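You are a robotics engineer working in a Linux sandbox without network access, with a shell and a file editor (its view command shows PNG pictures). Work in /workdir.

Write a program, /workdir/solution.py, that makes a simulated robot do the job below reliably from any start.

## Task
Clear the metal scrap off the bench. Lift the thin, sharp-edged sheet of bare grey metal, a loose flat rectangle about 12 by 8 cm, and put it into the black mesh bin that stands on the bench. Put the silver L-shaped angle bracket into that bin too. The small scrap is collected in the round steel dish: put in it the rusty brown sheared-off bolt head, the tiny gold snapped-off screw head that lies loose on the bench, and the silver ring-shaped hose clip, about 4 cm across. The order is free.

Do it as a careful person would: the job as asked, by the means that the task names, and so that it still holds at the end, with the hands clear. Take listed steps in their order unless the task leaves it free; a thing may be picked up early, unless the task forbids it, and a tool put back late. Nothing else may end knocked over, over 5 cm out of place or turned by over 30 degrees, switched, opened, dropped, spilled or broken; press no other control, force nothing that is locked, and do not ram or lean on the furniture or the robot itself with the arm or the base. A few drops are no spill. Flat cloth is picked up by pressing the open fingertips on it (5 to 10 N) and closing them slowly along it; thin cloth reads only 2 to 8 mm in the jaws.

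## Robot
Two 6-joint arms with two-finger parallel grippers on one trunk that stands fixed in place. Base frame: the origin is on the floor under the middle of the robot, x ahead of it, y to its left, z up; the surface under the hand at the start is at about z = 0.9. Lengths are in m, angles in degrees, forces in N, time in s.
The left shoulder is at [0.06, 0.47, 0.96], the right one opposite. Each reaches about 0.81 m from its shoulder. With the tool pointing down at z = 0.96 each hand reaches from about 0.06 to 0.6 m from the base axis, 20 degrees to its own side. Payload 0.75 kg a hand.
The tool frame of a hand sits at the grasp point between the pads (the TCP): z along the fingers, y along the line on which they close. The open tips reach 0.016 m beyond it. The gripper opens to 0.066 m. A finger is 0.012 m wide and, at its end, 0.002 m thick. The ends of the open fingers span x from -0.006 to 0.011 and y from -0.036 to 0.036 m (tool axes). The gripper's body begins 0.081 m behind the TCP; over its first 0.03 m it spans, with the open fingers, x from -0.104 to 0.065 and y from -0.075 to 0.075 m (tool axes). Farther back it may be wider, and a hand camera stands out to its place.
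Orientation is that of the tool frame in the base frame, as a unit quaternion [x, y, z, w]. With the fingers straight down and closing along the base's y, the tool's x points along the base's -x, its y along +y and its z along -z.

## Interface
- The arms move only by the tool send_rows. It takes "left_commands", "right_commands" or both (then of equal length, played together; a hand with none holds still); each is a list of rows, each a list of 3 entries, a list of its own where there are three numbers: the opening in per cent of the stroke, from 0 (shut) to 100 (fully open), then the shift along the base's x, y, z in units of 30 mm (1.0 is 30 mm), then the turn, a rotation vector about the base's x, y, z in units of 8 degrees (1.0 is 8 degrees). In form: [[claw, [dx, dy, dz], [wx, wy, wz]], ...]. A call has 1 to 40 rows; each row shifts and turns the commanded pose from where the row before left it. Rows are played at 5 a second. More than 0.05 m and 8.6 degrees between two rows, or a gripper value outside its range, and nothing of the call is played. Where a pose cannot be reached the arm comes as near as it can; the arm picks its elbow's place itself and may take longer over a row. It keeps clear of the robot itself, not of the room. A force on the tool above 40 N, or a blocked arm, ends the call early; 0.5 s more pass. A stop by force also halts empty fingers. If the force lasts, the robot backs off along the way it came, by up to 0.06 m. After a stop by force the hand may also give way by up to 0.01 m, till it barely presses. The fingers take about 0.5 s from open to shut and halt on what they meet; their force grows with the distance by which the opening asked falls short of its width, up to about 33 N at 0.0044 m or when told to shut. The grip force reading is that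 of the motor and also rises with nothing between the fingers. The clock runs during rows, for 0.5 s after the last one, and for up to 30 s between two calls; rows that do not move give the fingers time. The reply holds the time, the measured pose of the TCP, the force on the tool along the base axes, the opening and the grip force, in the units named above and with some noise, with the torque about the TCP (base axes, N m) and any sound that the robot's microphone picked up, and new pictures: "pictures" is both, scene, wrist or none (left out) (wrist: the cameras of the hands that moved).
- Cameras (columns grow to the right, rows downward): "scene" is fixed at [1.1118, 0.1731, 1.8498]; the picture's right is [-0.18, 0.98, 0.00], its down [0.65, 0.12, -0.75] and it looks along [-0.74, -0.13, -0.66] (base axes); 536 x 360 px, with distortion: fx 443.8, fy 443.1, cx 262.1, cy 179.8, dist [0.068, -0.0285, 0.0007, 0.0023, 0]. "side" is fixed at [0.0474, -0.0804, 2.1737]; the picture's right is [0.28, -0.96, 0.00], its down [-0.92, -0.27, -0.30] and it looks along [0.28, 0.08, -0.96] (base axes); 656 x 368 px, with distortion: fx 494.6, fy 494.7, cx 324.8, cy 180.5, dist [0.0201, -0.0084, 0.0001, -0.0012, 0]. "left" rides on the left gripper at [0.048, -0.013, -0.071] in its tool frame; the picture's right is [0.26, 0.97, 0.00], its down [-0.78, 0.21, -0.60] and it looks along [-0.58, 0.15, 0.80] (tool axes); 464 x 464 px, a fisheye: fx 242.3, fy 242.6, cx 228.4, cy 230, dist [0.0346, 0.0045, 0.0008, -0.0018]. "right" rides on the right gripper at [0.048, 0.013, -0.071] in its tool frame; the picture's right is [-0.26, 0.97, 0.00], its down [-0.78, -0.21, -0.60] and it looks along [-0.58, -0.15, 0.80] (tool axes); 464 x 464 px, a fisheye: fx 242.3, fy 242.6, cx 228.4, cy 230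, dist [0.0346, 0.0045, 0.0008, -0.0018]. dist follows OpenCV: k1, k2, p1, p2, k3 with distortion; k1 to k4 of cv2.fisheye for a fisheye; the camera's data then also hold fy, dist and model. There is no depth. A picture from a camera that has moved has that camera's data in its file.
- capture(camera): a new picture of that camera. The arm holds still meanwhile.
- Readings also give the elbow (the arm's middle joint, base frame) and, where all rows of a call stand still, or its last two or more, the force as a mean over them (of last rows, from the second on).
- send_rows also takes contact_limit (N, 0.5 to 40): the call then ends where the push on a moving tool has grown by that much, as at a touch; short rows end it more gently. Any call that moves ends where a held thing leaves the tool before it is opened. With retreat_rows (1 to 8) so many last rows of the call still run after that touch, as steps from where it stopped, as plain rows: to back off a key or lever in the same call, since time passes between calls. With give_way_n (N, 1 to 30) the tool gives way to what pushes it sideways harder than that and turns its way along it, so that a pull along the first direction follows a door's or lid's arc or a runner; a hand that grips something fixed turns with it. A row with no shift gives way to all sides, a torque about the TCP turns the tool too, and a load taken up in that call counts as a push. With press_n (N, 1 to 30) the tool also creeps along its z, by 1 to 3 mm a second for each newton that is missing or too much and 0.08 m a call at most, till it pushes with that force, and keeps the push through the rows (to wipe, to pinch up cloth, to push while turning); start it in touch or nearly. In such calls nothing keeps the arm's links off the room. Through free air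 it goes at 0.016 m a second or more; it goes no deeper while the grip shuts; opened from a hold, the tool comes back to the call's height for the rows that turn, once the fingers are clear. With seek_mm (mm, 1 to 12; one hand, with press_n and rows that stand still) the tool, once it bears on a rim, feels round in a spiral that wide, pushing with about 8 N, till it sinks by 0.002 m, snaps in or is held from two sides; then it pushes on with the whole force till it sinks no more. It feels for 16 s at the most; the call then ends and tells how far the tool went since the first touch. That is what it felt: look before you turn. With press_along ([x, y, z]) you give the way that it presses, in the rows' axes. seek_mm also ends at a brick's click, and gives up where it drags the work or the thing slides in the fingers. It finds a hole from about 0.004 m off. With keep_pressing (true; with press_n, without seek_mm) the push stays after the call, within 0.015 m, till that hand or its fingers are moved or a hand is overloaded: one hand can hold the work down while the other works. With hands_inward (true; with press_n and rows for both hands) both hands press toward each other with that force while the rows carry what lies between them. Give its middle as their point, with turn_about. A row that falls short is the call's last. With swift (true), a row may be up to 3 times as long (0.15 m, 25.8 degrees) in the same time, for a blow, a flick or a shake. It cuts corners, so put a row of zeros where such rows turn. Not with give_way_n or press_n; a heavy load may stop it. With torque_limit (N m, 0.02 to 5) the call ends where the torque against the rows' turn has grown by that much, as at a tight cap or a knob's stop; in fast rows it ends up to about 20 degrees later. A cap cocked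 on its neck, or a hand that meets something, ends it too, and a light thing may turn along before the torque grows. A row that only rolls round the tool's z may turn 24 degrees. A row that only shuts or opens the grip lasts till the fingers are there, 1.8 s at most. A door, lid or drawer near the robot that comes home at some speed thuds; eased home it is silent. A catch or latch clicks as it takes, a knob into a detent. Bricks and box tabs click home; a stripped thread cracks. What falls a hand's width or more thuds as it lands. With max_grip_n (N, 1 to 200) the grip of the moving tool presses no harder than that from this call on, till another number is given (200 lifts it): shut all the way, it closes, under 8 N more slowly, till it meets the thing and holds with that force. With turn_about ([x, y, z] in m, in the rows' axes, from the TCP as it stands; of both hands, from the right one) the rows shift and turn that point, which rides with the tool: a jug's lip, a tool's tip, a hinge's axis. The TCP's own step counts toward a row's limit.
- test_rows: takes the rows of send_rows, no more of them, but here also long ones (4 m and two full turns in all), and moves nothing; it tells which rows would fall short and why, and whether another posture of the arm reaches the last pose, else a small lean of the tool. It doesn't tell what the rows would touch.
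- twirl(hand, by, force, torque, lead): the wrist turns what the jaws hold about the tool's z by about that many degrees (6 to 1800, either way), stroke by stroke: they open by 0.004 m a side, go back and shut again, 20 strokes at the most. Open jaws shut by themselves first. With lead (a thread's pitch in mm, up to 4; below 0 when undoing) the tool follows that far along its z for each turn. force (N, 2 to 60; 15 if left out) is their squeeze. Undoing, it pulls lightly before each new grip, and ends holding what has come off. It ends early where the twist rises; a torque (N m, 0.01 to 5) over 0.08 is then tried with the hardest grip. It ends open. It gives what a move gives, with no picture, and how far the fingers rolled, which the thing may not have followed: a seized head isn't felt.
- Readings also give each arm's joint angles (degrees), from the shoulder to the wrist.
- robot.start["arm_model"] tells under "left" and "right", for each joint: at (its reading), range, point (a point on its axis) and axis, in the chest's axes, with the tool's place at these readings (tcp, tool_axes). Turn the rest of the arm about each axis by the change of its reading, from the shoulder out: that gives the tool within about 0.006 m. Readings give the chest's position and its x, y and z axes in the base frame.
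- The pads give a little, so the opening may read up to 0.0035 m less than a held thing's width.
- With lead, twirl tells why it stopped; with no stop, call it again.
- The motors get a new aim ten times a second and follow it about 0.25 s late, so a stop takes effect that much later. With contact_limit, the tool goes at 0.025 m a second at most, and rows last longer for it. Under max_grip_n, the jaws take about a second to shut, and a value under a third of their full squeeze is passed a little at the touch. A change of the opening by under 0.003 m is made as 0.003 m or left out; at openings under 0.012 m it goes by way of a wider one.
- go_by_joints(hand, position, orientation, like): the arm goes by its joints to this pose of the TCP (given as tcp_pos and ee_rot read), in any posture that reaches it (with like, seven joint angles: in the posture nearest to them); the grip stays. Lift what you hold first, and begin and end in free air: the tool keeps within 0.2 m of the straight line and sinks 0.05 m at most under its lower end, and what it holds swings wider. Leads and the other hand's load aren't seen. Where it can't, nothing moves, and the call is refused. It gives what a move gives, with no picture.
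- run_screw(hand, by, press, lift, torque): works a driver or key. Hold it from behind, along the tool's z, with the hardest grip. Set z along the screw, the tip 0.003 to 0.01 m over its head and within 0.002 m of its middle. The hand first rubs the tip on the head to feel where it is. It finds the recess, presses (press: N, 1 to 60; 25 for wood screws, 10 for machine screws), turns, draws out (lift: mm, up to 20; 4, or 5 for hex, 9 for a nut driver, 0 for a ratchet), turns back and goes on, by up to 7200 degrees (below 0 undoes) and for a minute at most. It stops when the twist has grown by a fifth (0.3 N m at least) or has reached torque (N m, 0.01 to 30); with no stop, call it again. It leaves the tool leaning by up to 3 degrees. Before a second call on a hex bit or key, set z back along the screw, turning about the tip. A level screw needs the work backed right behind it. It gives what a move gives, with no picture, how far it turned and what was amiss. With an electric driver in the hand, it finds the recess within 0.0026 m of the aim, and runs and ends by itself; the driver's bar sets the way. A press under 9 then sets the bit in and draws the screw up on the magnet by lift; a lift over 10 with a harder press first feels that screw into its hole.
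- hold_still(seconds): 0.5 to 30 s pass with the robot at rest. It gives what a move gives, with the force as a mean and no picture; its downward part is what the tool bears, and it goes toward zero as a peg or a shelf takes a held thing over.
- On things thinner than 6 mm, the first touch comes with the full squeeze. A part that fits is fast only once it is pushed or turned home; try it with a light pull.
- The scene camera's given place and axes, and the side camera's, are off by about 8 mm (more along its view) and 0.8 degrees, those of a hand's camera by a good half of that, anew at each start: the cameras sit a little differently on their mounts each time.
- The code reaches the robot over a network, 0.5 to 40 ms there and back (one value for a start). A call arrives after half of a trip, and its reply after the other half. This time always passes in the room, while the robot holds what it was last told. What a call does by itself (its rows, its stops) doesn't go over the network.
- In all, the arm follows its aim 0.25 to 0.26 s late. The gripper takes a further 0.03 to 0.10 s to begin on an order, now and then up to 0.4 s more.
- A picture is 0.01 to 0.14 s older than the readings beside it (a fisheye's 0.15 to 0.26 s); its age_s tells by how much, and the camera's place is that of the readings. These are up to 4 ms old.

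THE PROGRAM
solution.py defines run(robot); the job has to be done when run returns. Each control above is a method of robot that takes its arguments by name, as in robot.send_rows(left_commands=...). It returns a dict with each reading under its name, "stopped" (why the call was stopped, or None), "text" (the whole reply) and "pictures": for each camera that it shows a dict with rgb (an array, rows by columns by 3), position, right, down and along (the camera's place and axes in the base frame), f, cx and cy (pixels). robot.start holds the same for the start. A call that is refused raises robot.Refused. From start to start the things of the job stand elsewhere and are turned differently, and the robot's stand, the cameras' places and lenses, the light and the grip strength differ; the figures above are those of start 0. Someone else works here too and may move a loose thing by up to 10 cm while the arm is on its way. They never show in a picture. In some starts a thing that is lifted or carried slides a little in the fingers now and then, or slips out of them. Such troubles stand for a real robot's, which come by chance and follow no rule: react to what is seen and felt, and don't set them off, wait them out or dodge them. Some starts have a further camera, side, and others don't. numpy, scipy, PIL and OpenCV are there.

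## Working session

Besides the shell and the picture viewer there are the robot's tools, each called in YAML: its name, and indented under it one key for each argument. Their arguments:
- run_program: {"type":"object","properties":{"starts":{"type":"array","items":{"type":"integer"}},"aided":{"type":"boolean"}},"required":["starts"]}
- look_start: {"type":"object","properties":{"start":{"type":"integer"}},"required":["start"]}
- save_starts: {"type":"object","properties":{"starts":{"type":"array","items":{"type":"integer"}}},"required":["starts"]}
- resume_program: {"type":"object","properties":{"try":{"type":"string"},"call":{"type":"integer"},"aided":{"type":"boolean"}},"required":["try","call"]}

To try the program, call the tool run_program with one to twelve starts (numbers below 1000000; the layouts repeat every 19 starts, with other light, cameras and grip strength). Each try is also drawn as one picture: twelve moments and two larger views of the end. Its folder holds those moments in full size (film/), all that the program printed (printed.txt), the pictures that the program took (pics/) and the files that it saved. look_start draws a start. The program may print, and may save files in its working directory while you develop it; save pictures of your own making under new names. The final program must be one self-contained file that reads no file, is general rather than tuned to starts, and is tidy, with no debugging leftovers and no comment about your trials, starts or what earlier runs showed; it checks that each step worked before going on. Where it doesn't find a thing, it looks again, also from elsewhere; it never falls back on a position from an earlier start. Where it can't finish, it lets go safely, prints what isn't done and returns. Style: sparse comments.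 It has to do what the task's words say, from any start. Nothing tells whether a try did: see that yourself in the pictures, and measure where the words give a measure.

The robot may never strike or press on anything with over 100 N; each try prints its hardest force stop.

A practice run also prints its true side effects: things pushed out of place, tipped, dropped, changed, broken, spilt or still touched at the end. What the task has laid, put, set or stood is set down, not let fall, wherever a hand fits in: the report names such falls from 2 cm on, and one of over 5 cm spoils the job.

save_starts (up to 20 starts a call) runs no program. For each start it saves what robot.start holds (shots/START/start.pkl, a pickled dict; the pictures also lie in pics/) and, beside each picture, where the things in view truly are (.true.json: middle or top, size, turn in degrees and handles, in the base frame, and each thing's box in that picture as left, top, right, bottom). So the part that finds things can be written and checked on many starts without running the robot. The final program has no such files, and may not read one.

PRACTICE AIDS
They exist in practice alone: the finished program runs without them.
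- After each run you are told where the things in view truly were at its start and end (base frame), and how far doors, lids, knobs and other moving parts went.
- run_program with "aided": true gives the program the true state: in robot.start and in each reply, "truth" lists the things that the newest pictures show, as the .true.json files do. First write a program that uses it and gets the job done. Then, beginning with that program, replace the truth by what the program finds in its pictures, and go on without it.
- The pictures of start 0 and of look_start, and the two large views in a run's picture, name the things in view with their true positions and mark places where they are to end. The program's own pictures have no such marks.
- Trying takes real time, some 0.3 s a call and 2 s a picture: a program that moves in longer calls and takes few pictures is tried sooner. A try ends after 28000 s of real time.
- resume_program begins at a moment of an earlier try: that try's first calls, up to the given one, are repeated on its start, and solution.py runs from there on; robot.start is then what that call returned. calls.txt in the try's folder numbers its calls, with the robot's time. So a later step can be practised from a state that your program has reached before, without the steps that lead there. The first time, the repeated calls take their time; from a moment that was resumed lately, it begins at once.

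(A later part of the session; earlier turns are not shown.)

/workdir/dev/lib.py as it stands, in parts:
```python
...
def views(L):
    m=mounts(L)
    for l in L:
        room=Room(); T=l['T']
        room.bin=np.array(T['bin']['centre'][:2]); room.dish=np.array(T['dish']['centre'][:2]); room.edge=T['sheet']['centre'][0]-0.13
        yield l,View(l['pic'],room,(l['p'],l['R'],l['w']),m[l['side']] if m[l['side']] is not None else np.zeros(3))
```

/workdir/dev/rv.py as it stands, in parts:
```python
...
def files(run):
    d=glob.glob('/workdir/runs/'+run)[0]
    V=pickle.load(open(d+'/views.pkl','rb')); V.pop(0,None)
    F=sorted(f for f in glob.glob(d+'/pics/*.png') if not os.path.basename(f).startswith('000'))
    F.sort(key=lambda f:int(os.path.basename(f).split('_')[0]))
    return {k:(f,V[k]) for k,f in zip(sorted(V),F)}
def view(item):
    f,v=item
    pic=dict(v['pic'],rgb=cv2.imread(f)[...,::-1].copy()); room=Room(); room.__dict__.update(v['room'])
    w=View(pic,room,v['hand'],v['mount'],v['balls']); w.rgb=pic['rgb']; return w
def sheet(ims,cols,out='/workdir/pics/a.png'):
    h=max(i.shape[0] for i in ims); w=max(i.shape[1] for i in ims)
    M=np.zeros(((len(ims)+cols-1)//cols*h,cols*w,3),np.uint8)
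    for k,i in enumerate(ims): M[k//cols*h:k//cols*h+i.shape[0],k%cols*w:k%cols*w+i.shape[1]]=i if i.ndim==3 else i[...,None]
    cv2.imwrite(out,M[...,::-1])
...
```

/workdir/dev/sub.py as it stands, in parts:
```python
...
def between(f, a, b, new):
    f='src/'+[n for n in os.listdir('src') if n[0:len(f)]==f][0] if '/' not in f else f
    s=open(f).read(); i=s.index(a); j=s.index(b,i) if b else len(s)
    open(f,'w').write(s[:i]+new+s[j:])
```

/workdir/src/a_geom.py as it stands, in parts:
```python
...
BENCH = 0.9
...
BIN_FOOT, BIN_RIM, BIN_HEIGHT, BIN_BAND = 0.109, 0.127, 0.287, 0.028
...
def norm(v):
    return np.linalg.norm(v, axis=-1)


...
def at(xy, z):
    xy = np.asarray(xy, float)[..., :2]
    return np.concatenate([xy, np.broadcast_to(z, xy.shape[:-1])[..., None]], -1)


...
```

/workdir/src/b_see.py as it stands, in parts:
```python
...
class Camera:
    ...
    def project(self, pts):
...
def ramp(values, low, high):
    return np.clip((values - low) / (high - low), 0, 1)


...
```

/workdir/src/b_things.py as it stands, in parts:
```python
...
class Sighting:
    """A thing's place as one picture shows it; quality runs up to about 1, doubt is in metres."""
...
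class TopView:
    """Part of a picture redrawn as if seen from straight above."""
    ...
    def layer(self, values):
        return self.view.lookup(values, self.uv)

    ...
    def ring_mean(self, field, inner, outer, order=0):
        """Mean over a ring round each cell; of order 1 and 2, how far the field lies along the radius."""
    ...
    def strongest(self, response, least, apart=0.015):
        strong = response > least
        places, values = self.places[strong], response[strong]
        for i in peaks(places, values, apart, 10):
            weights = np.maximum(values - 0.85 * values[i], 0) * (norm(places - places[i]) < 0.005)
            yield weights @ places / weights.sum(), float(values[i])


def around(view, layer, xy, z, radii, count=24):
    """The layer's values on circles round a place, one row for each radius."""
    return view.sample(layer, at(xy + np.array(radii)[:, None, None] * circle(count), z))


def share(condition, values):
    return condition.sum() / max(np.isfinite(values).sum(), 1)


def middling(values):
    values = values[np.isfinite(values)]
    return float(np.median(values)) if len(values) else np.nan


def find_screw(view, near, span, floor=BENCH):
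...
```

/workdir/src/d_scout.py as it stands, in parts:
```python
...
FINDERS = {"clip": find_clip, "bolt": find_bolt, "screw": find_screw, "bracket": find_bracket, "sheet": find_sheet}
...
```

```bash
cd /workdir && cat dev/sub.py; ls dev runs | head -120; python dev/rv.py 4 0.8 0 017_start131:157,187,248,309 017_start123:167-185 017_start127:141-200; cat dev/t11.py
```

```text
import os
os.chdir('/workdir')
def sub(f, old, new, count=1):
    f='src/'+[n for n in os.listdir('src') if n[0:len(f)]==f][0] if '/' not in f else f
    s=open(f).read()
    assert s.count(old)>=1, (f, old)
    open(f,'w').write(s.replace(old,new,count))
def between(f, a, b, new):
    f='src/'+[n for n in os.listdir('src') if n[0:len(f)]==f][0] if '/' not in f else f
    s=open(f).read(); i=s.index(a); j=s.index(b,i) if b else len(s)
    open(f,'w').write(s[:i]+new+s[j:])
dev:
arm.py
base.py
data.py
dbg1.py
e1.py
e2.py
e3.py
e4.py
e5.py
e6.py
e7.py
lib.py
log.py
mont.py
plan_all.py
rv.py
sub.py
t1.py
t10.py
t11.py
t12.py
t13.py
t14.py
t15.py
t2.py
t3.py
t4.py
t5.py
t6.py
t7.py
t8.py
t9.py
v1.py
v2.py
v3.py
v4.py

runs:
002_start0
003_start0
004_start0
005_start0
006_start0
007_start1
007_start13
007_start3
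008_start16
009_start0
009_start13
009_start3
009_start8
010_start20
010_start21
010_start23
010_start24
010_start25
010_start26
010_start28
010_start29
010_start30
010_start31
010_start33
010_start35
011_start0
012_start0
013_start0
014_start0
015_start3
016_start0
016_start13
016_start3
017_start114
017_start115
017_start117
017_start122
017_start123
017_start124
017_start127
017_start131
from lib import *
import collections
F=dict(screw=find_screw,bolt=find_bolt,clip=find_clip)
if sys.argv[1:]: F={k:F[k] for k in sys.argv[1:]}
st=collections.defaultdict(list); bad=[]; good=collections.defaultdict(list); fps=collections.defaultdict(list)
for name,L in load():
    for i,(l,v) in enumerate(views(L)):
        for k,f in F.items():
            c=np.array(l['T'][k]['centre']); t0=time.time()
            r=f(v,l['p'],0.25); dt=time.time()-t0
            vis=np.isfinite(around(v,v.light,c[:2],c[2],(0.001,0.012 if k!='clip' else 0.025))).mean()>0.9 and not behind_bin(v.room,v.pos,c)
            d=norm(c-v.pos); px=v.pixel_size(c)
            hit=sorted([s for s in r if norm(s.xy-c[:2])<0.015+0.1*d],key=lambda s:-s.quality)[:1]
            fp=[s for s in r if s not in hit]
            if vis and px<0.002 and norm(c[:2]-l['p'][:2])<0.22: 
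                st[k].append((px,len(hit),dt))
                if not hit: bad.append((name,i,k,'miss',round(px*1e3,2),v.project(c),l))
                else: good[k].append(np.r_[px*1e3,getattr(hit[0],'info',[]),wrap(hit[0].yaw-l['T'][k]['yaw'] if 'yaw' in l['T'][k] else 0)])
            for s in fp: bad.append((name,i,k,'fp',round(s.quality,2),v.project(at(s.xy,0.905)),l)); fps[k].append(np.r_[v.pixel_size(at(s.xy,.9))*1e3,getattr(s,'info',[])])
for k,a in st.items():
    a=np.array(a); print(k,len(a),[(lo,int(((a[:,0]>=lo/1e3)&(a[:,0]<hi/1e3)).sum()),float(round((a[(a[:,0]>=lo/1e3)&(a[:,0]<hi/1e3),1]>0).mean(),2))) for lo,hi in((0,0.8),(0.8,1.3),(1.3,2))],a[:,2].mean())
    print(np.nanpercentile(good[k],[0,5,50,95,100],0))
    if fps[k]: print('fp',len(fps[k]));print(np.nanpercentile(fps[k],[0,5,50,95,100],0))
pickle.dump((good,fps),open('/tmp/f.pkl','wb'))
print(collections.Counter((b[2],b[3]) for b in bad))
ims=[]
for b in sorted(bad,key=lambda b:-b[4]-10*(b[3]=='miss'))[:48]:
    im=cv2.resize(cv2.getRectSubPix(b[6]['pic']['rgb'],(60,60),tuple(map(float,b[5]))),None,fx=2.5,fy=2.5,interpolation=cv2.INTER_CUBIC)
    cv2.putText(im,f'{b[0][9:]}/{b[1]} {b[2]} {b[3]}',(2,12),0,0.42,(0,255,0),1); cv2.putText(im,str(b[4]),(2,145),0,0.42,(0,255,0),1); ims.append(im)
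if ims: sheet(ims,12,'/workdir/pics/b.png')
```

View /workdir/pics/a.png

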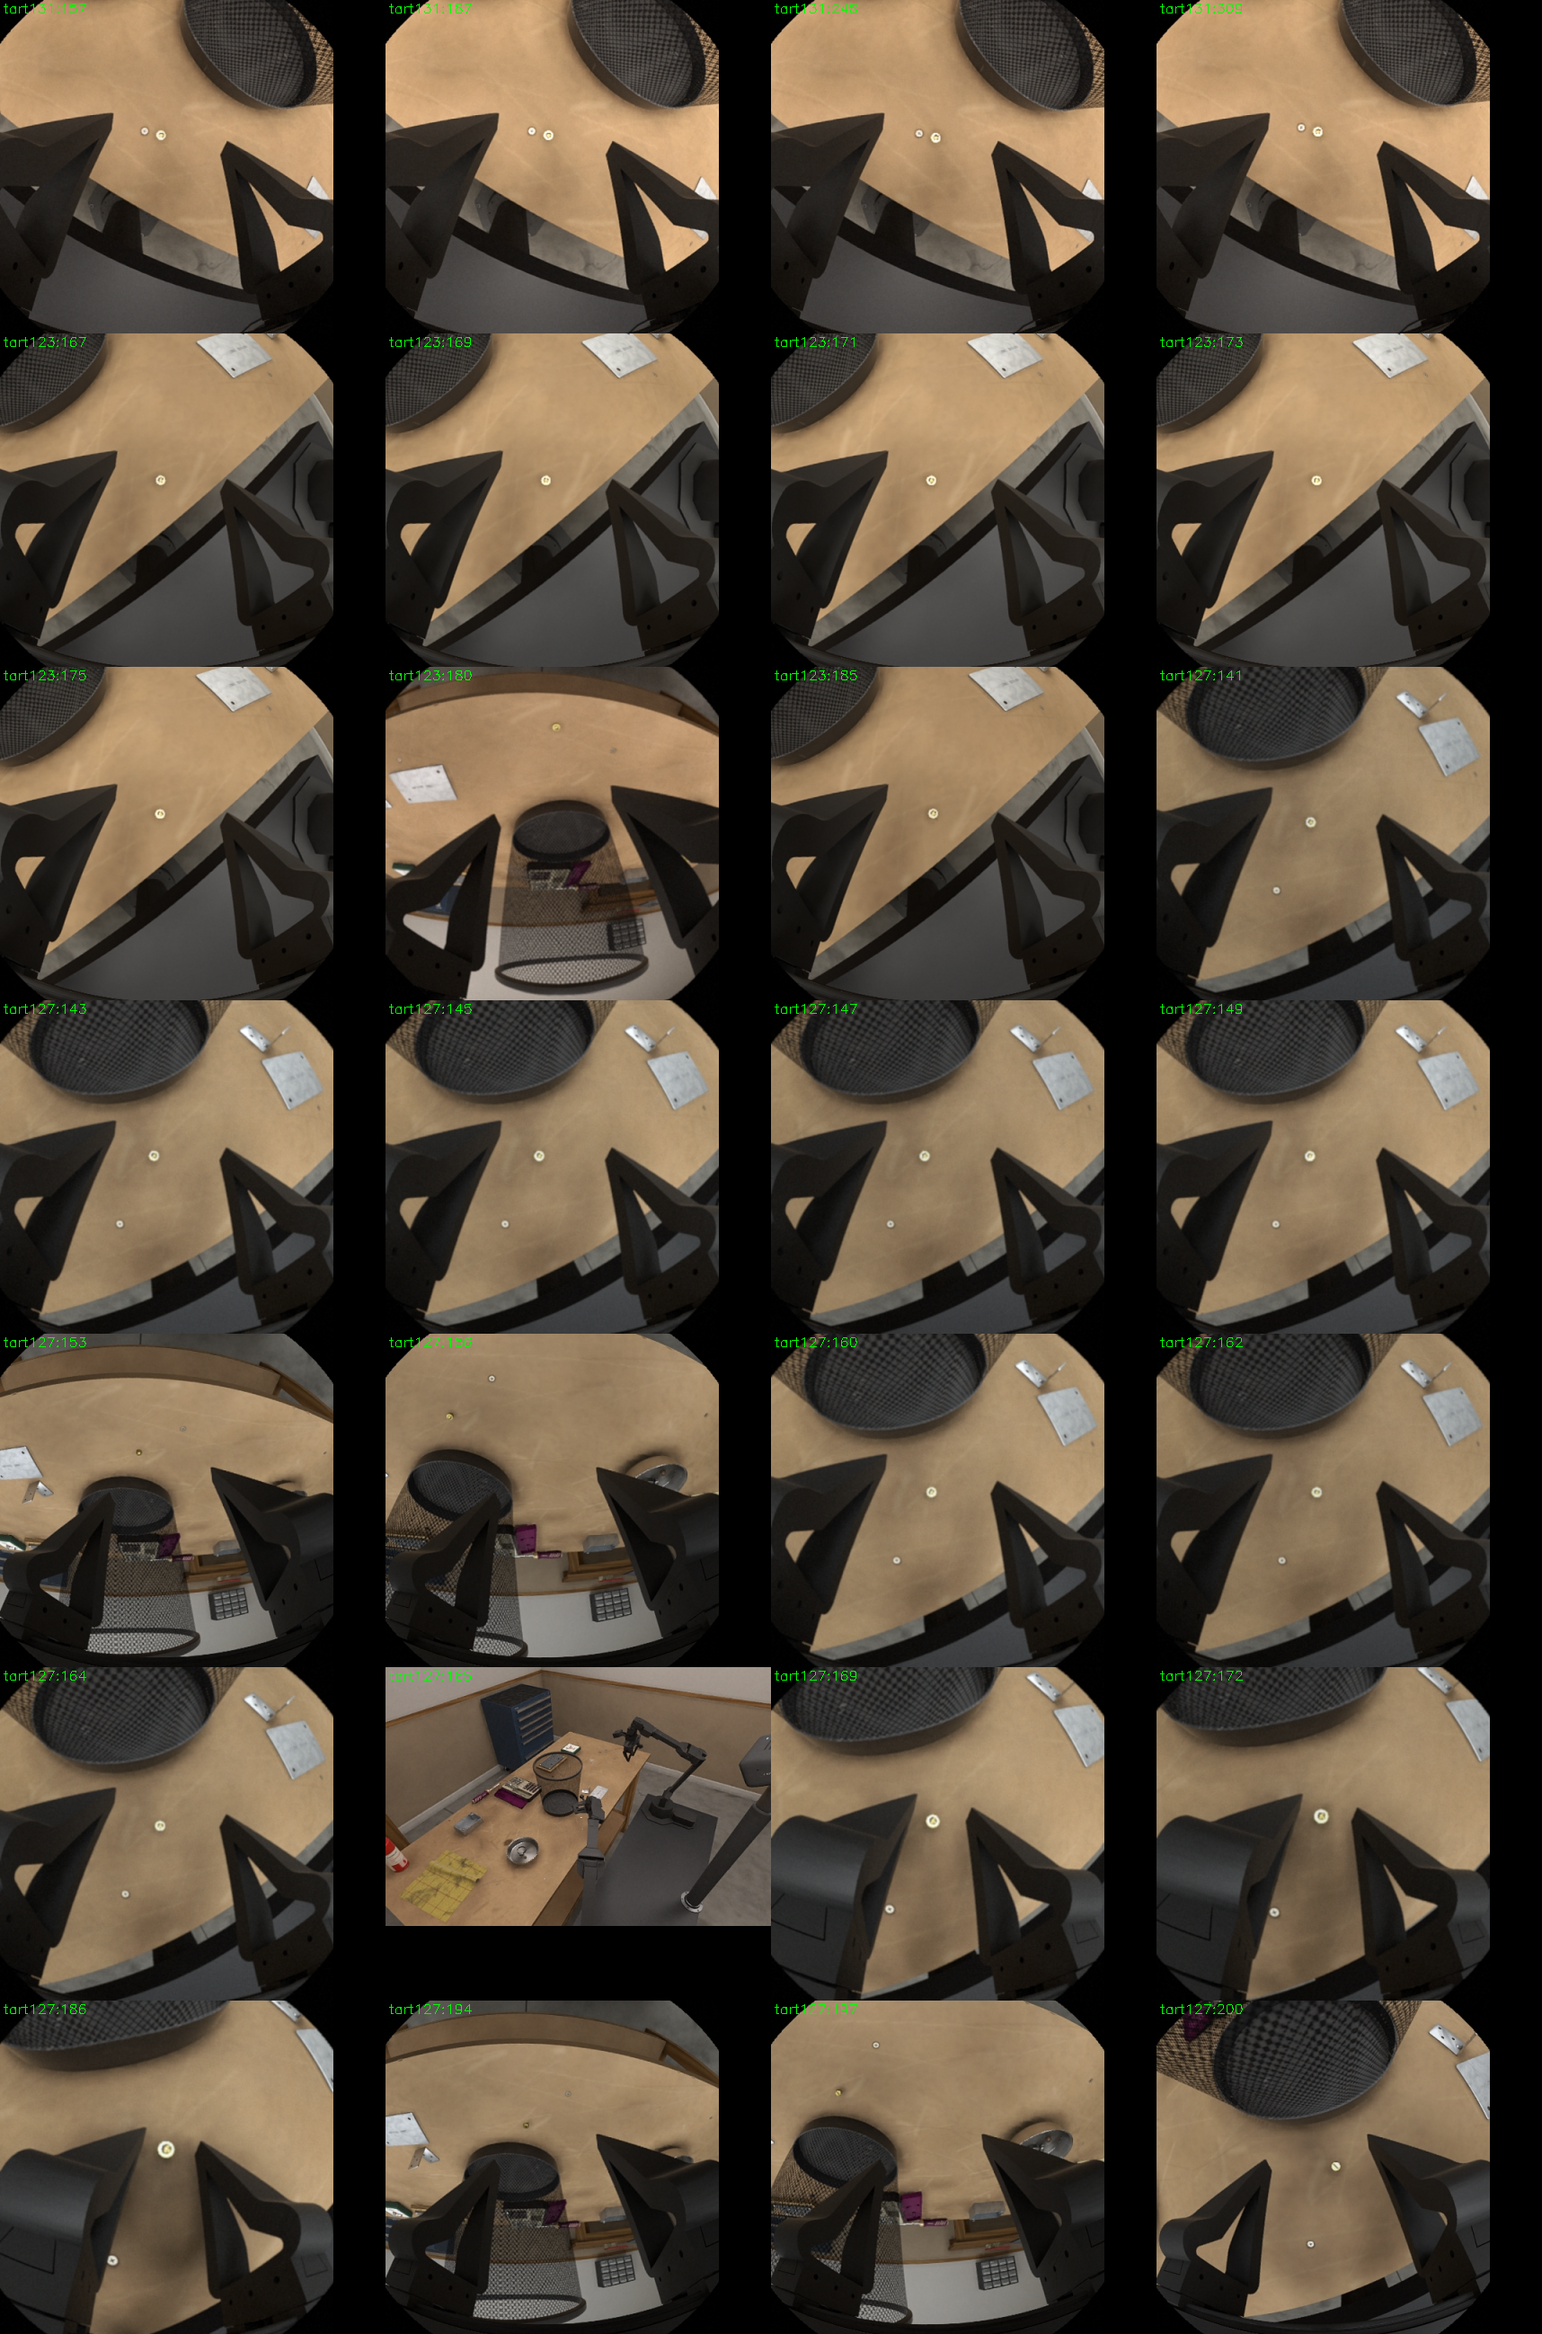

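```bash
cd /workdir && cat > dev/t16.py <<'EOF'
from rv import *
ims=[]
for run,k in (('017_start131',157),('017_start131',309),('017_start123',167),('017_start127',141),('017_start127',169),('017_start127',186),('017_start127',200),('017_start123',180)):
    v=view(files(run)[k])
    c=v.hand[0][:2]
    top=TopView(v,c,0.2,BENCH+0.003)
    y=top.layer(v.gold); sp=top.ring_mean(y,0,0.005)-top.ring_mean(y,0.01,0.016)
    i=np.unravel_index(np.nanargmax(sp),sp.shape); xy=top.places[i]
    uv=v.project(at(xy,0.903))
    print(run,k,xy,[ (s.xy,s.quality,np.array(s.info)) for s in find_screw(v,c,0.2)])
    for nm in('gold','tint','light'):
        print('  ',nm,np.nanmedian(around(v,getattr(v,nm),xy,0.903,(0.001,0.002,0.003,0.004,0.005,0.006,0.007,0.008,0.012)),1))
    def crop(m): return cv2.resize(cv2.getRectSubPix(m,(64,64),tuple(map(float,uv))),None,fx=3,fy=3,interpolation=cv2.INTER_NEAREST)
    ims+= [crop(v.rgb)]+[crop(np.clip(128+s*m,0,255).astype(np.uint8)) for m,s in((v.gold,400),(v.tint,120),(v.light,200))]
sheet(ims,8)
EOF
cd dev && python t16.py
```

```text
017_start131 157 [0.276 0.127] []
   gold [ 0.099  0.026 -0.005 -0.026 -0.054 -0.061 -0.045 -0.056 -0.069]
   tint [0.032 0.117 0.157 0.192 0.267 0.282 0.245 0.265 0.374]
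   light [-2.006 -1.994 -1.986 -2.004 -1.982 -1.958 -1.95  -1.934 -1.86 ]
017_start131 309 [0.251 0.116] []
   gold [-0.01   0.006  0.001 -0.008 -0.009 -0.042 -0.068 -0.065 -0.082]
   tint [0.067 0.073 0.124 0.142 0.167 0.175 0.192 0.203 0.286]
   light [-2.099 -2.123 -2.104 -2.074 -2.071 -2.044 -2.036 -2.028 -2.005]
017_start123 167 [ 0.136 -0.164] []
   gold [   nan    nan    nan    nan    nan -0.107 -0.104 -0.105 -0.108]
   tint [  nan   nan   nan   nan   nan 1.027 1.031 1.025 1.016]
   light [   nan    nan    nan    nan    nan -0.655 -0.656 -0.655 -0.658]
017_start127 141 [ 0.411 -0.117] []
   gold [ 0.041  0.042  0.048  0.025  0.006 -0.003 -0.006 -0.001 -0.003]
   tint [0.456 0.295 0.14  0.07  0.049 0.007 0.009 0.012 0.009]
   light [ 0.405  0.251  0.198  0.052 -0.11  -0.114 -0.107 -0.104 -0.094]
017_start127 169 [ 0.415 -0.112] [(array([ 0.415, -0.112]), np.float64(0.5567644039789836), array([0.167, 0.55 , 0.299]))]
   gold [ 0.065  0.053  0.077  0.062  0.008 -0.01  -0.001 -0.007 -0.012]
   tint [ 0.486  0.457  0.238  0.033  0.01   0.01   0.012 -0.001  0.002]
   light [ 0.396  0.331  0.263 -0.005 -0.276 -0.342 -0.32  -0.292 -0.189]
017_start127 186 [ 0.416 -0.111] [(array([ 0.417, -0.112]), np.float64(0.6747786700725555), array([0.202, 0.42 , 0.296]))]
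   gold [ 0.05   0.079  0.123  0.044 -0.    -0.013 -0.008 -0.016 -0.024]
   tint [ 0.547  0.443  0.135 -0.018  0.07   0.057  0.053  0.04   0.041]
   light [ 0.371  0.323  0.166 -0.131 -0.51  -0.513 -0.485 -0.467 -0.48 ]
017_start127 200 [ 0.425 -0.116] [(array([ 0.425, -0.116]), np.float64(0.6960949550072353), array([0.209, 0.71 , 0.355]))]
   gold [ 0.084  0.057  0.069  0.115  0.084  0.018 -0.009 -0.017 -0.014]
   tint [ 0.442  0.571  0.469  0.217 -0.112 -0.06  -0.003  0.01   0.018]
   light [ 0.336  0.565  0.512  0.226 -0.347 -0.269 -0.229 -0.216 -0.139]
017_start123 180 [ 0.283 -0.179] [(array([ 0.283, -0.179]), 1.0, array([0.312, 0.99 , 0.171]))]
   gold [ 0.234  0.259  0.271  0.244  0.18   0.108  0.042  0.013 -0.004]
   tint [-0.062 -0.183 -0.262 -0.278 -0.225 -0.173 -0.077 -0.02   0.026]
   light [ 0.205  0.168  0.198  0.102  0.    -0.082 -0.079 -0.055  0.018]/workdir/dev/t16.py:12: RuntimeWarning: All-NaN slice encountered
  print('  ',nm,np.nanmedian(around(v,getattr(v,nm),xy,0.903,(0.001,0.002,0.003,0.004,0.005,0.006,0.007,0.008,0.012)),1))
```

View /workdir/pics/a.png

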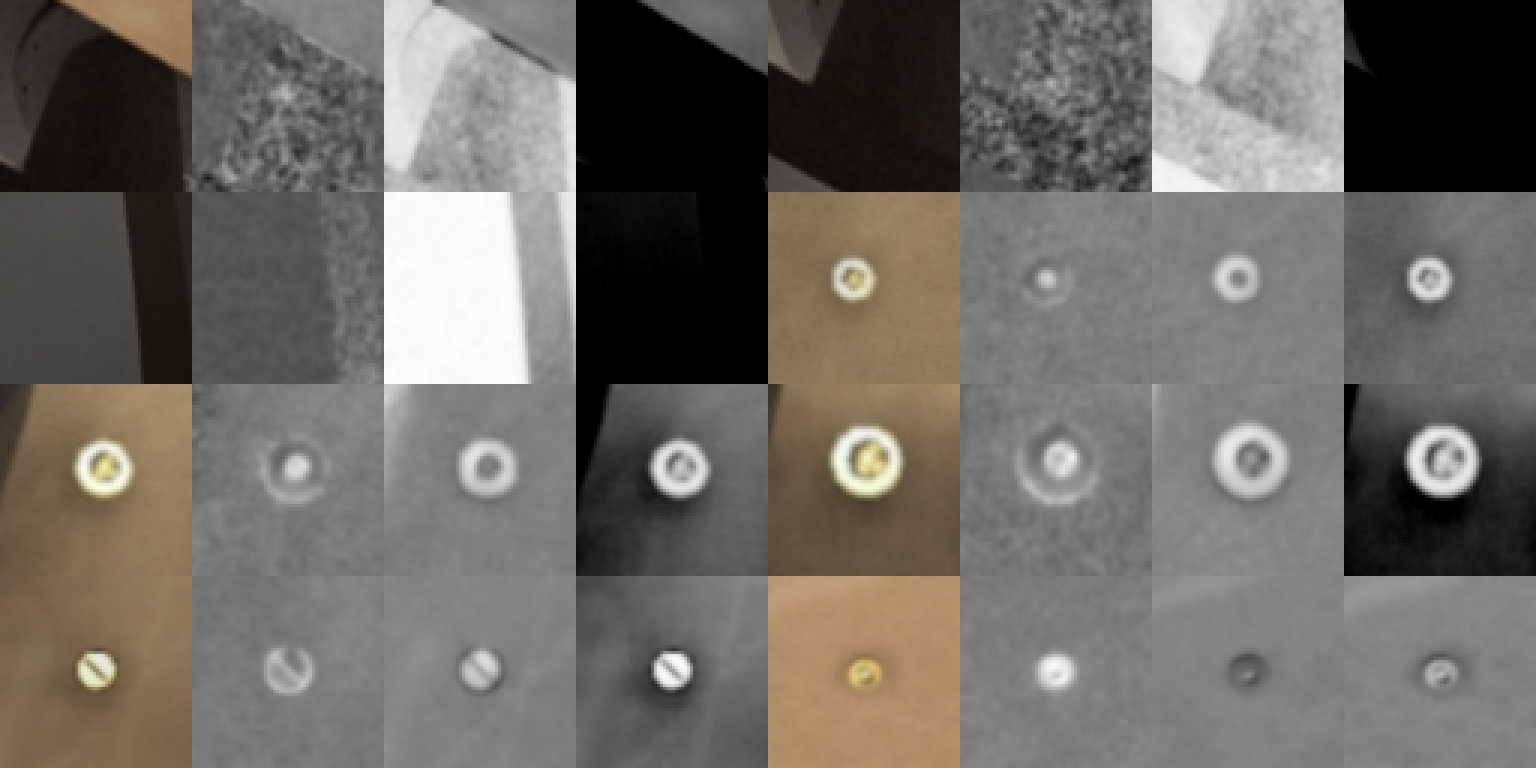

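```bash
cd /workdir && cat > dev/t16.py <<'EOF'
from rv import *
ims=[]
for run,k,uv in (('017_start131',157,(224,188)),('017_start131',157,(201,182)),('017_start131',309,(224,183)),('017_start123',167,(223,204)),('017_start127',141,(177,310)),('017_start127',186,(156,361)),('017_start127',200,(214,338)),('017_start127',156,(148,62))):
    v=view(files(run)[k])
    c=v.hand[0][:2]
    top=TopView(v,c,0.2,BENCH+0.003)
    i=np.unravel_index(np.argmin(norm(top.uv-uv)),top.uv.shape[:2]); xy=top.places[i]
    print(run,k,xy,v.rgb[uv[1],uv[0]-5:uv[0]+1].tolist())
    v.brass=v.gold+0.09*v.tint
    for nm in('brass','tint','light'):
        print('  ',nm,np.nanmedian(around(v,getattr(v,nm),xy,0.903,(0.001,0.002,0.003,0.004,0.005,0.006,0.007,0.008,0.012)),1))
    def crop(m): return cv2.resize(cv2.getRectSubPix(m,(64,64),tuple(map(float,uv))),None,fx=3,fy=3,interpolation=cv2.INTER_NEAREST)
    ims+= [crop(v.rgb)]+[crop(np.clip(128+s*m,0,255).astype(np.uint8)) for m,s in((v.brass,600),(v.tint,120),(v.light,200))]
sheet(ims,8)
EOF
cd dev && python t16.py
```

```text
017_start131 157 [0.369 0.139] [[255, 248, 225], [251, 243, 212], [244, 234, 187], [249, 238, 184], [251, 240, 184], [253, 242, 182]]
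   brass [0.171 0.128 0.063 0.054 0.05  0.04  0.019 0.009 0.002]
   tint [ 0.275  0.465  0.687  0.675  0.329  0.016 -0.034 -0.022 -0.005]
   light [ 0.323  0.146  0.406  0.395  0.091 -0.093 -0.077 -0.054 -0.008]
017_start131 157 [0.363 0.154] [[183, 160, 135], [232, 216, 200], [247, 235, 224], [216, 205, 193], [165, 152, 135], [200, 187, 167]]
   brass [ 0.012  0.006 -0.001 -0.001  0.001 -0.002 -0.002 -0.003 -0.001]
   tint [ 0.801  0.769  0.577  0.139 -0.008  0.014  0.023  0.026  0.017]
   light [ 0.297  0.366  0.238 -0.1   -0.078 -0.     0.02   0.026  0.022]
017_start131 309 [0.369 0.138] [[255, 253, 225], [244, 232, 197], [205, 187, 138], [249, 231, 174], [255, 241, 179], [255, 245, 180]]
   brass [0.174 0.125 0.059 0.048 0.042 0.033 0.021 0.012 0.005]
   tint [ 0.2    0.397  0.701  0.703  0.349  0.025 -0.033 -0.031  0.004]
   light [ 0.22   0.217  0.337  0.369  0.029 -0.113 -0.102 -0.076 -0.019]
017_start123 167 [ 0.289 -0.187] [[241, 233, 214], [190, 181, 161], [141, 129, 100], [159, 144, 104], [237, 223, 177], [245, 231, 178]]
   brass [ 0.135  0.118  0.076  0.05   0.049  0.035  0.007 -0.001  0.003]
   tint [ 0.316  0.423  0.609  0.568  0.284 -0.01  -0.039 -0.016  0.003]
   light [ 0.326  0.193  0.384  0.427  0.124 -0.161 -0.129 -0.112 -0.054]
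017_start127 141 [ 0.366 -0.063] [[123, 108, 86], [125, 106, 82], [137, 116, 88], [141, 118, 90], [138, 115, 87], [137, 114, 87]]
   brass [-0.019 -0.016 -0.008 -0.01  -0.013 -0.009 -0.006 -0.005 -0.01 ]
   tint [ 0.008  0.008 -0.     0.    -0.004  0.004  0.001 -0.003 -0.005]
   light [-0.128 -0.131 -0.14  -0.138 -0.133 -0.129 -0.125 -0.126 -0.135]
017_start127 186 [ 0.373 -0.055] [[205, 205, 192], [199, 199, 185], [167, 167, 154], [130, 130, 118], [94, 93, 83], [84, 83, 74]]
   brass [   nan    nan    nan    nan    nan    nan    nan    nan -0.037]
   tint [   nan    nan    nan    nan    nan    nan    nan    nan -0.015]
   light [   nan    nan    nan    nan    nan    nan    nan    nan -0.425]
017_start127 200 [ 0.368 -0.059] [[138, 125, 107], [192, 185, 174], [227, 225, 217], [208, 206, 198], [143, 141, 133], [90, 87, 80]]
   brass [ 0.012  0.004 -0.002 -0.011 -0.015 -0.015 -0.014 -0.012 -0.012]
   tint [0.823 0.802 0.653 0.29  0.058 0.037 0.048 0.048 0.037]
   light [ 0.425  0.483  0.338 -0.148 -0.167 -0.081 -0.069 -0.076 -0.088]
017_start127 156 [ 0.369 -0.052] [[113, 94, 73], [197, 185, 167], [193, 187, 171], [149, 144, 129], [104, 98, 85], [92, 85, 72]]
   brass [ 0.011  0.004 -0.001 -0.005 -0.009 -0.008 -0.005 -0.005  0.001]
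   tint [0.658 0.648 0.49  0.189 0.036 0.03  0.034 0.03  0.023]
   light [ 0.252  0.386  0.238 -0.137 -0.084 -0.018  0.01   0.008  0.012]/workdir/dev/t16.py:11: RuntimeWarning: All-NaN slice encountered
  print('  ',nm,np.nanmedian(around(v,getattr(v,nm),xy,0.903,(0.001,0.002,0.003,0.004,0.005,0.006,0.007,0.008,0.012)),1))
```

View /workdir/pics/a.png

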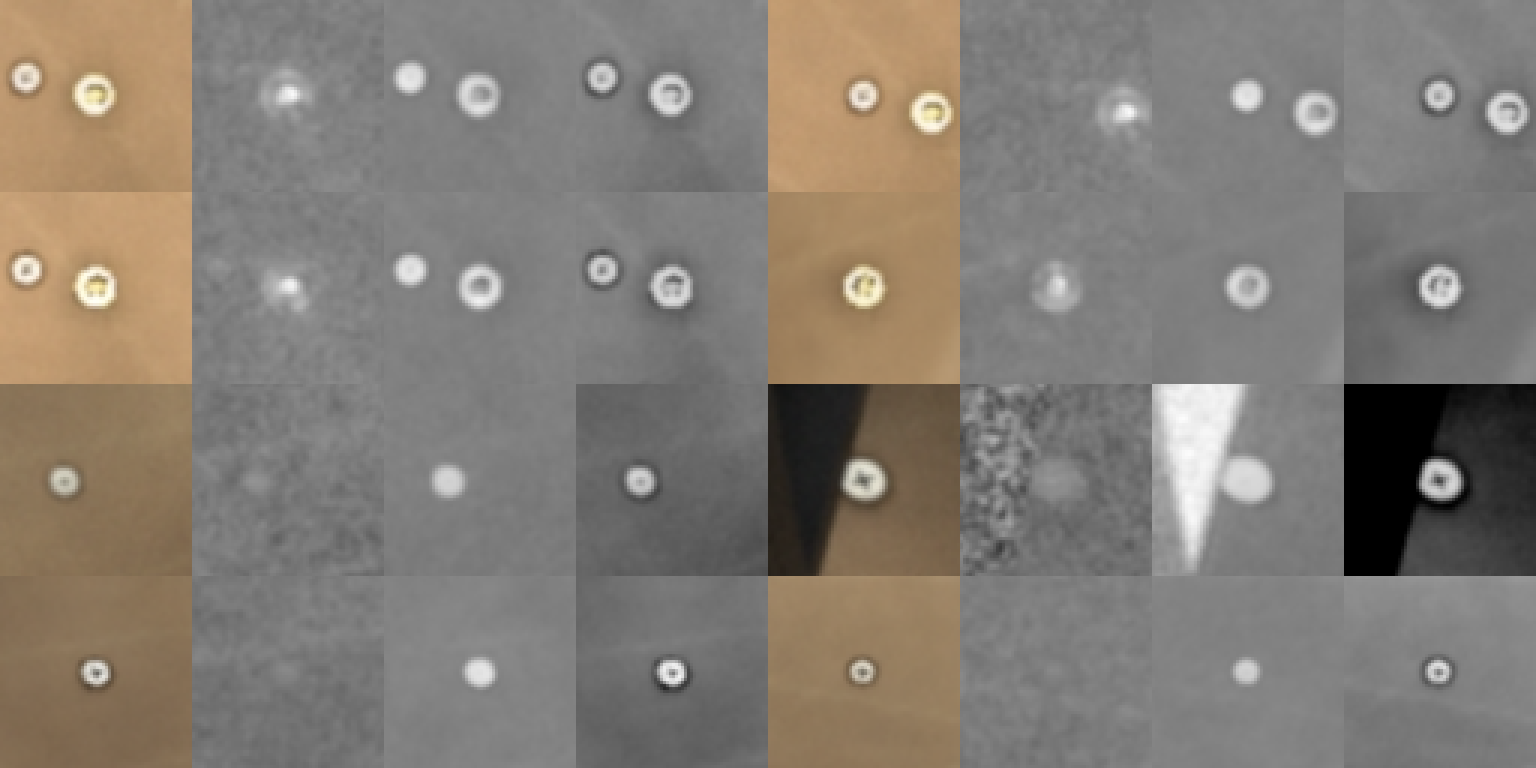

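```bash
cd /workdir && (cd dev && python t11.py screw 2>&1 | tail -20) && python - <<'EOF'
import sys; sys.path.insert(0,'/workdir/dev'); from sub import *
between('b_t','def find_screw','def find_bolt','''def find_screw(view, near, span, floor=BENCH):
    z, found = floor + 0.003, []
    top = TopView(view, near, span, z)
    glare = ramp(view.tint, 0, 0.6) * ramp(view.light, 0, 0.3)
    brass = np.minimum((view.gold + 0.09 * np.clip(view.tint, 0, 1)) * (1 + 2 * glare), 0.4 - 0.3 * np.minimum(glare, 0.6))
    yellow = top.layer(np.where(view.tint < 0.6 + 0.25 * glare, brass, np.minimum(brass, 0)))
    spot = top.ring_mean(yellow, 0, 0.004) - top.ring_mean(np.maximum(yellow, 0), 0.01, 0.016)
    for xy, _ in top.strongest(spot, 0.05):
        close = norm(top.places - xy) < 0.009
        base = max(middling(around(view, brass, xy, z, (0.012, 0.016))), 0)
        peak = np.nanpercentile(yellow[close], 92) - base
        blob = close & (yellow > base + peak / 2)
        beyond = around(view, brass, xy, z, (0.012, 0.016, 0.022))
        size = blob.sum() * top.step ** 2
        shine = middling(around(view, view.light, xy, z, (0.002, 0.0035)))
        peak += 0.25 * np.clip(shine, -0.6, 0.4)
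        if peak > 0.14 and 3e-5 < size < 1.9e-4 and share(beyond > base + peak / 2, beyond) < 0.06:
            found.append(Sighting(view, top.places[blob].mean(0), min(1.0, peak / 0.3)))
            found[-1].info = [peak, size * 1e4, shine]
    return found


''')
EOF
cd dev && python t11.py screw 2>&1 | tail -20
cat > t17.py <<'EOF'
from rv import *
import warnings; warnings.simplefilter('ignore')
ims=[]
for run in sorted(os.path.basename(d) for d in glob.glob('/workdir/runs/01[1-9]*')+glob.glob('/workdir/runs/02*')):
    if len(sys.argv)>2 and sys.argv[2] not in run: continue
    if not os.path.exists('/workdir/runs/'+run+'/views.pkl'): continue
    F=files(run); out=[]; last=None
    for k in F:
        if F[k][1]['hand'] is None: continue
        if last is not None and norm(last-F[k][1]['hand'][0])<0.002: continue
        last=F[k][1]['hand'][0]
        v=view(F[k])
        r=FINDERS[sys.argv[1]](v,v.hand[0],0.25)
        r=[s for s in r if s.xy[0]>v.room.edge-0.03 and (v.room.bin is None or norm(s.xy-v.room.bin)>BIN_FOOT-0.01)]
        for s in r:
            uv=v.project(at(s.xy,0.903))
            im=cv2.resize(cv2.getRectSubPix(v.rgb,(40,40),tuple(map(float,uv))),None,fx=1.6,fy=1.6,interpolation=cv2.INTER_CUBIC)
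            cv2.putText(im,f'{run[-3:]}/{k}',(1,9),0,0.33,(0,255,0),1); cv2.putText(im,'%.2f'%s.quality,(1,61),0,0.33,(0,255,0),1); ims.append(im)
sheet(ims,24)
print(len(ims))
EOF
python t17.py screw 017
```

```text
screw 71 [(0, 28, 1.0), (0.8, 36, 1.0), (1.3, 7, 0.86)] 0.19671389754389373
[[   0.454    0.151    0.56    -0.735 -166.   ]
 [   0.529    0.19     0.684   -0.65  -157.9  ]
 [   0.932    0.285    0.88     0.004  -16.   ]
 [   1.439    0.356    1.026    0.313  149.   ]
 [   1.608    0.39     1.09     0.377  149.   ]]
Counter({('screw', 'miss'): 1})
screw 71 [(0, 28, 1.0), (0.8, 36, 1.0), (1.3, 7, 0.86)] 0.22216834148890535
[[   0.454    0.149    0.68    -0.663 -166.   ]
 [   0.529    0.211    0.719   -0.599 -157.9  ]
 [   0.932    0.298    0.9     -0.     -16.   ]
 [   1.439    0.365    1.04     0.301  149.   ]
 [   1.608    0.388    1.09     0.406  149.   ]]
Counter({('screw', 'miss'): 1})
140
```

View /workdir/pics/a.png

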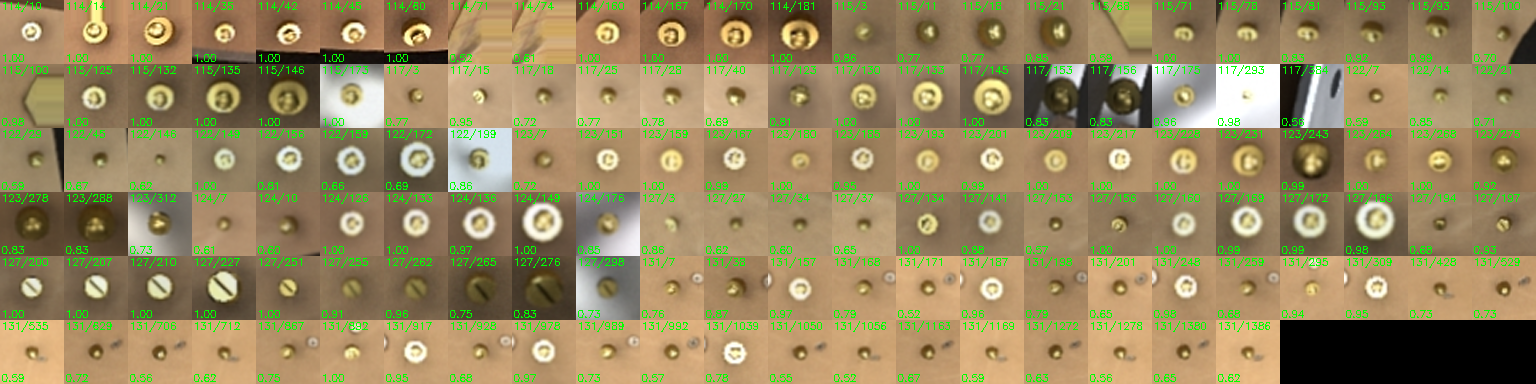

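```bash
cd /workdir && python - <<'EOF'
import sys; sys.path.insert(0,'/workdir/dev'); from sub import *
sub('b_t','''min(1.0, peak / 0.3)))''','''min(1.0, peak / 0.3) * np.isfinite(beyond).mean()))''')
EOF
grep -v " feel \|check bin" runs/017_start115/log.txt | awk '$1>=170 && $1<=215' | cut -c1-200; grep -v " feel \|check bin" runs/017_start117/log.txt | awk '$1>=235 && $1<=300' | cut -c1-200; python dev/rv.py 4 0.8 0 017_start115:177,185-200 017_start117:245,255-262,267-280
```

```text
173 in dish screw [-0.023, -0.025], 1.0
173 hover bracket right 10.9 [ 0.453 -0.286  0.933] 40.0 -165.0 0
177 steady bracket None
179 steady bracket None
181 steady bracket None
183 steady bracket None
185 steady bracket None
185 PRINT Setback: the bracket is not where it was seen.
188 search right [ 0.34 -0.3   1.07] {}
191 search right [ 0.49 -0.4   1.07] {'bracket': [ 0.517, -0.354], 0.91}
191 hover bracket right 6.1 [ 0.515 -0.332  0.933] 20.0 -83.0 1
194 steady bracket [ 0.5179, -0.356 ], 0.82, -87, 'flat'
196 steady bracket [ 0.5191, -0.3561], 0.82, -87, 'flat'
201 aim bracket [ 0.5165 -0.3327  0.9729] [ 0.5175, -0.3568], 0.8, -87
206 gentle 0.0346 [-0.4 -0.3  4.1]
207 grip bracket 0.0338 [ 0.2 -0.5  5.2]
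213 bin [ 0.494 -0.161  1.26 ] [ 0.494 -0.161  1.232] 50.0 [ 0.551 -0.12 ]
235 release [-0.001  0.    -0.001] [0.039 0.286 0.265]
236 SOUND heard thud
241 pinch at left -0.08
245 steady sheet None
247 steady sheet [ 0.3678, -0.1331], 0.82, -89, None
249 steady sheet None
251 steady sheet None
253 steady sheet None
253 PRINT Setback: the sheet is not where it was seen.
256 search right [ 0.35 -0.1   1.07] {'sheet': [ 0.371, -0.124], 1.0}
256 pinch at left -0.08
259 steady sheet None
261 steady sheet None
263 steady sheet None
265 steady sheet None
267 steady sheet None
267 PRINT Setback: the sheet is not where it was seen.
270 search right [ 0.35 -0.1   1.07] {'sheet': [ 0.371, -0.124], 1.0}
273 search right [ 0.42 -0.2   1.07] {'sheet': [ 0.371, -0.124], 1.0}
277 search left [0.34 0.4  1.07] {'sheet': [ 0.371, -0.124], 1.0}
281 search right [ 0.42 -0.5   1.07] {'sheet': [ 0.371, -0.124], 1.0}
285 search left [ 0.27 -0.    1.07] {'sheet': [ 0.371, -0.124], 1.0}
289 search right [ 0.49 -0.2   1.07] {'sheet': [ 0.371, -0.124], 1.0}
293 search left [0.49 0.4  1.07] {'sheet': [ 0.371, -0.124], 1.0}
293 pinch at left -0.08
297 steady sheet [ 0.3664, -0.1335], 0.86, -90, None
299 steady sheet [ 0.3664, -0.134 ], 0.84, -90, None
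299 sheet right [ 0.3664 -0.134 ] 0.2429 1.0 0.2491
```

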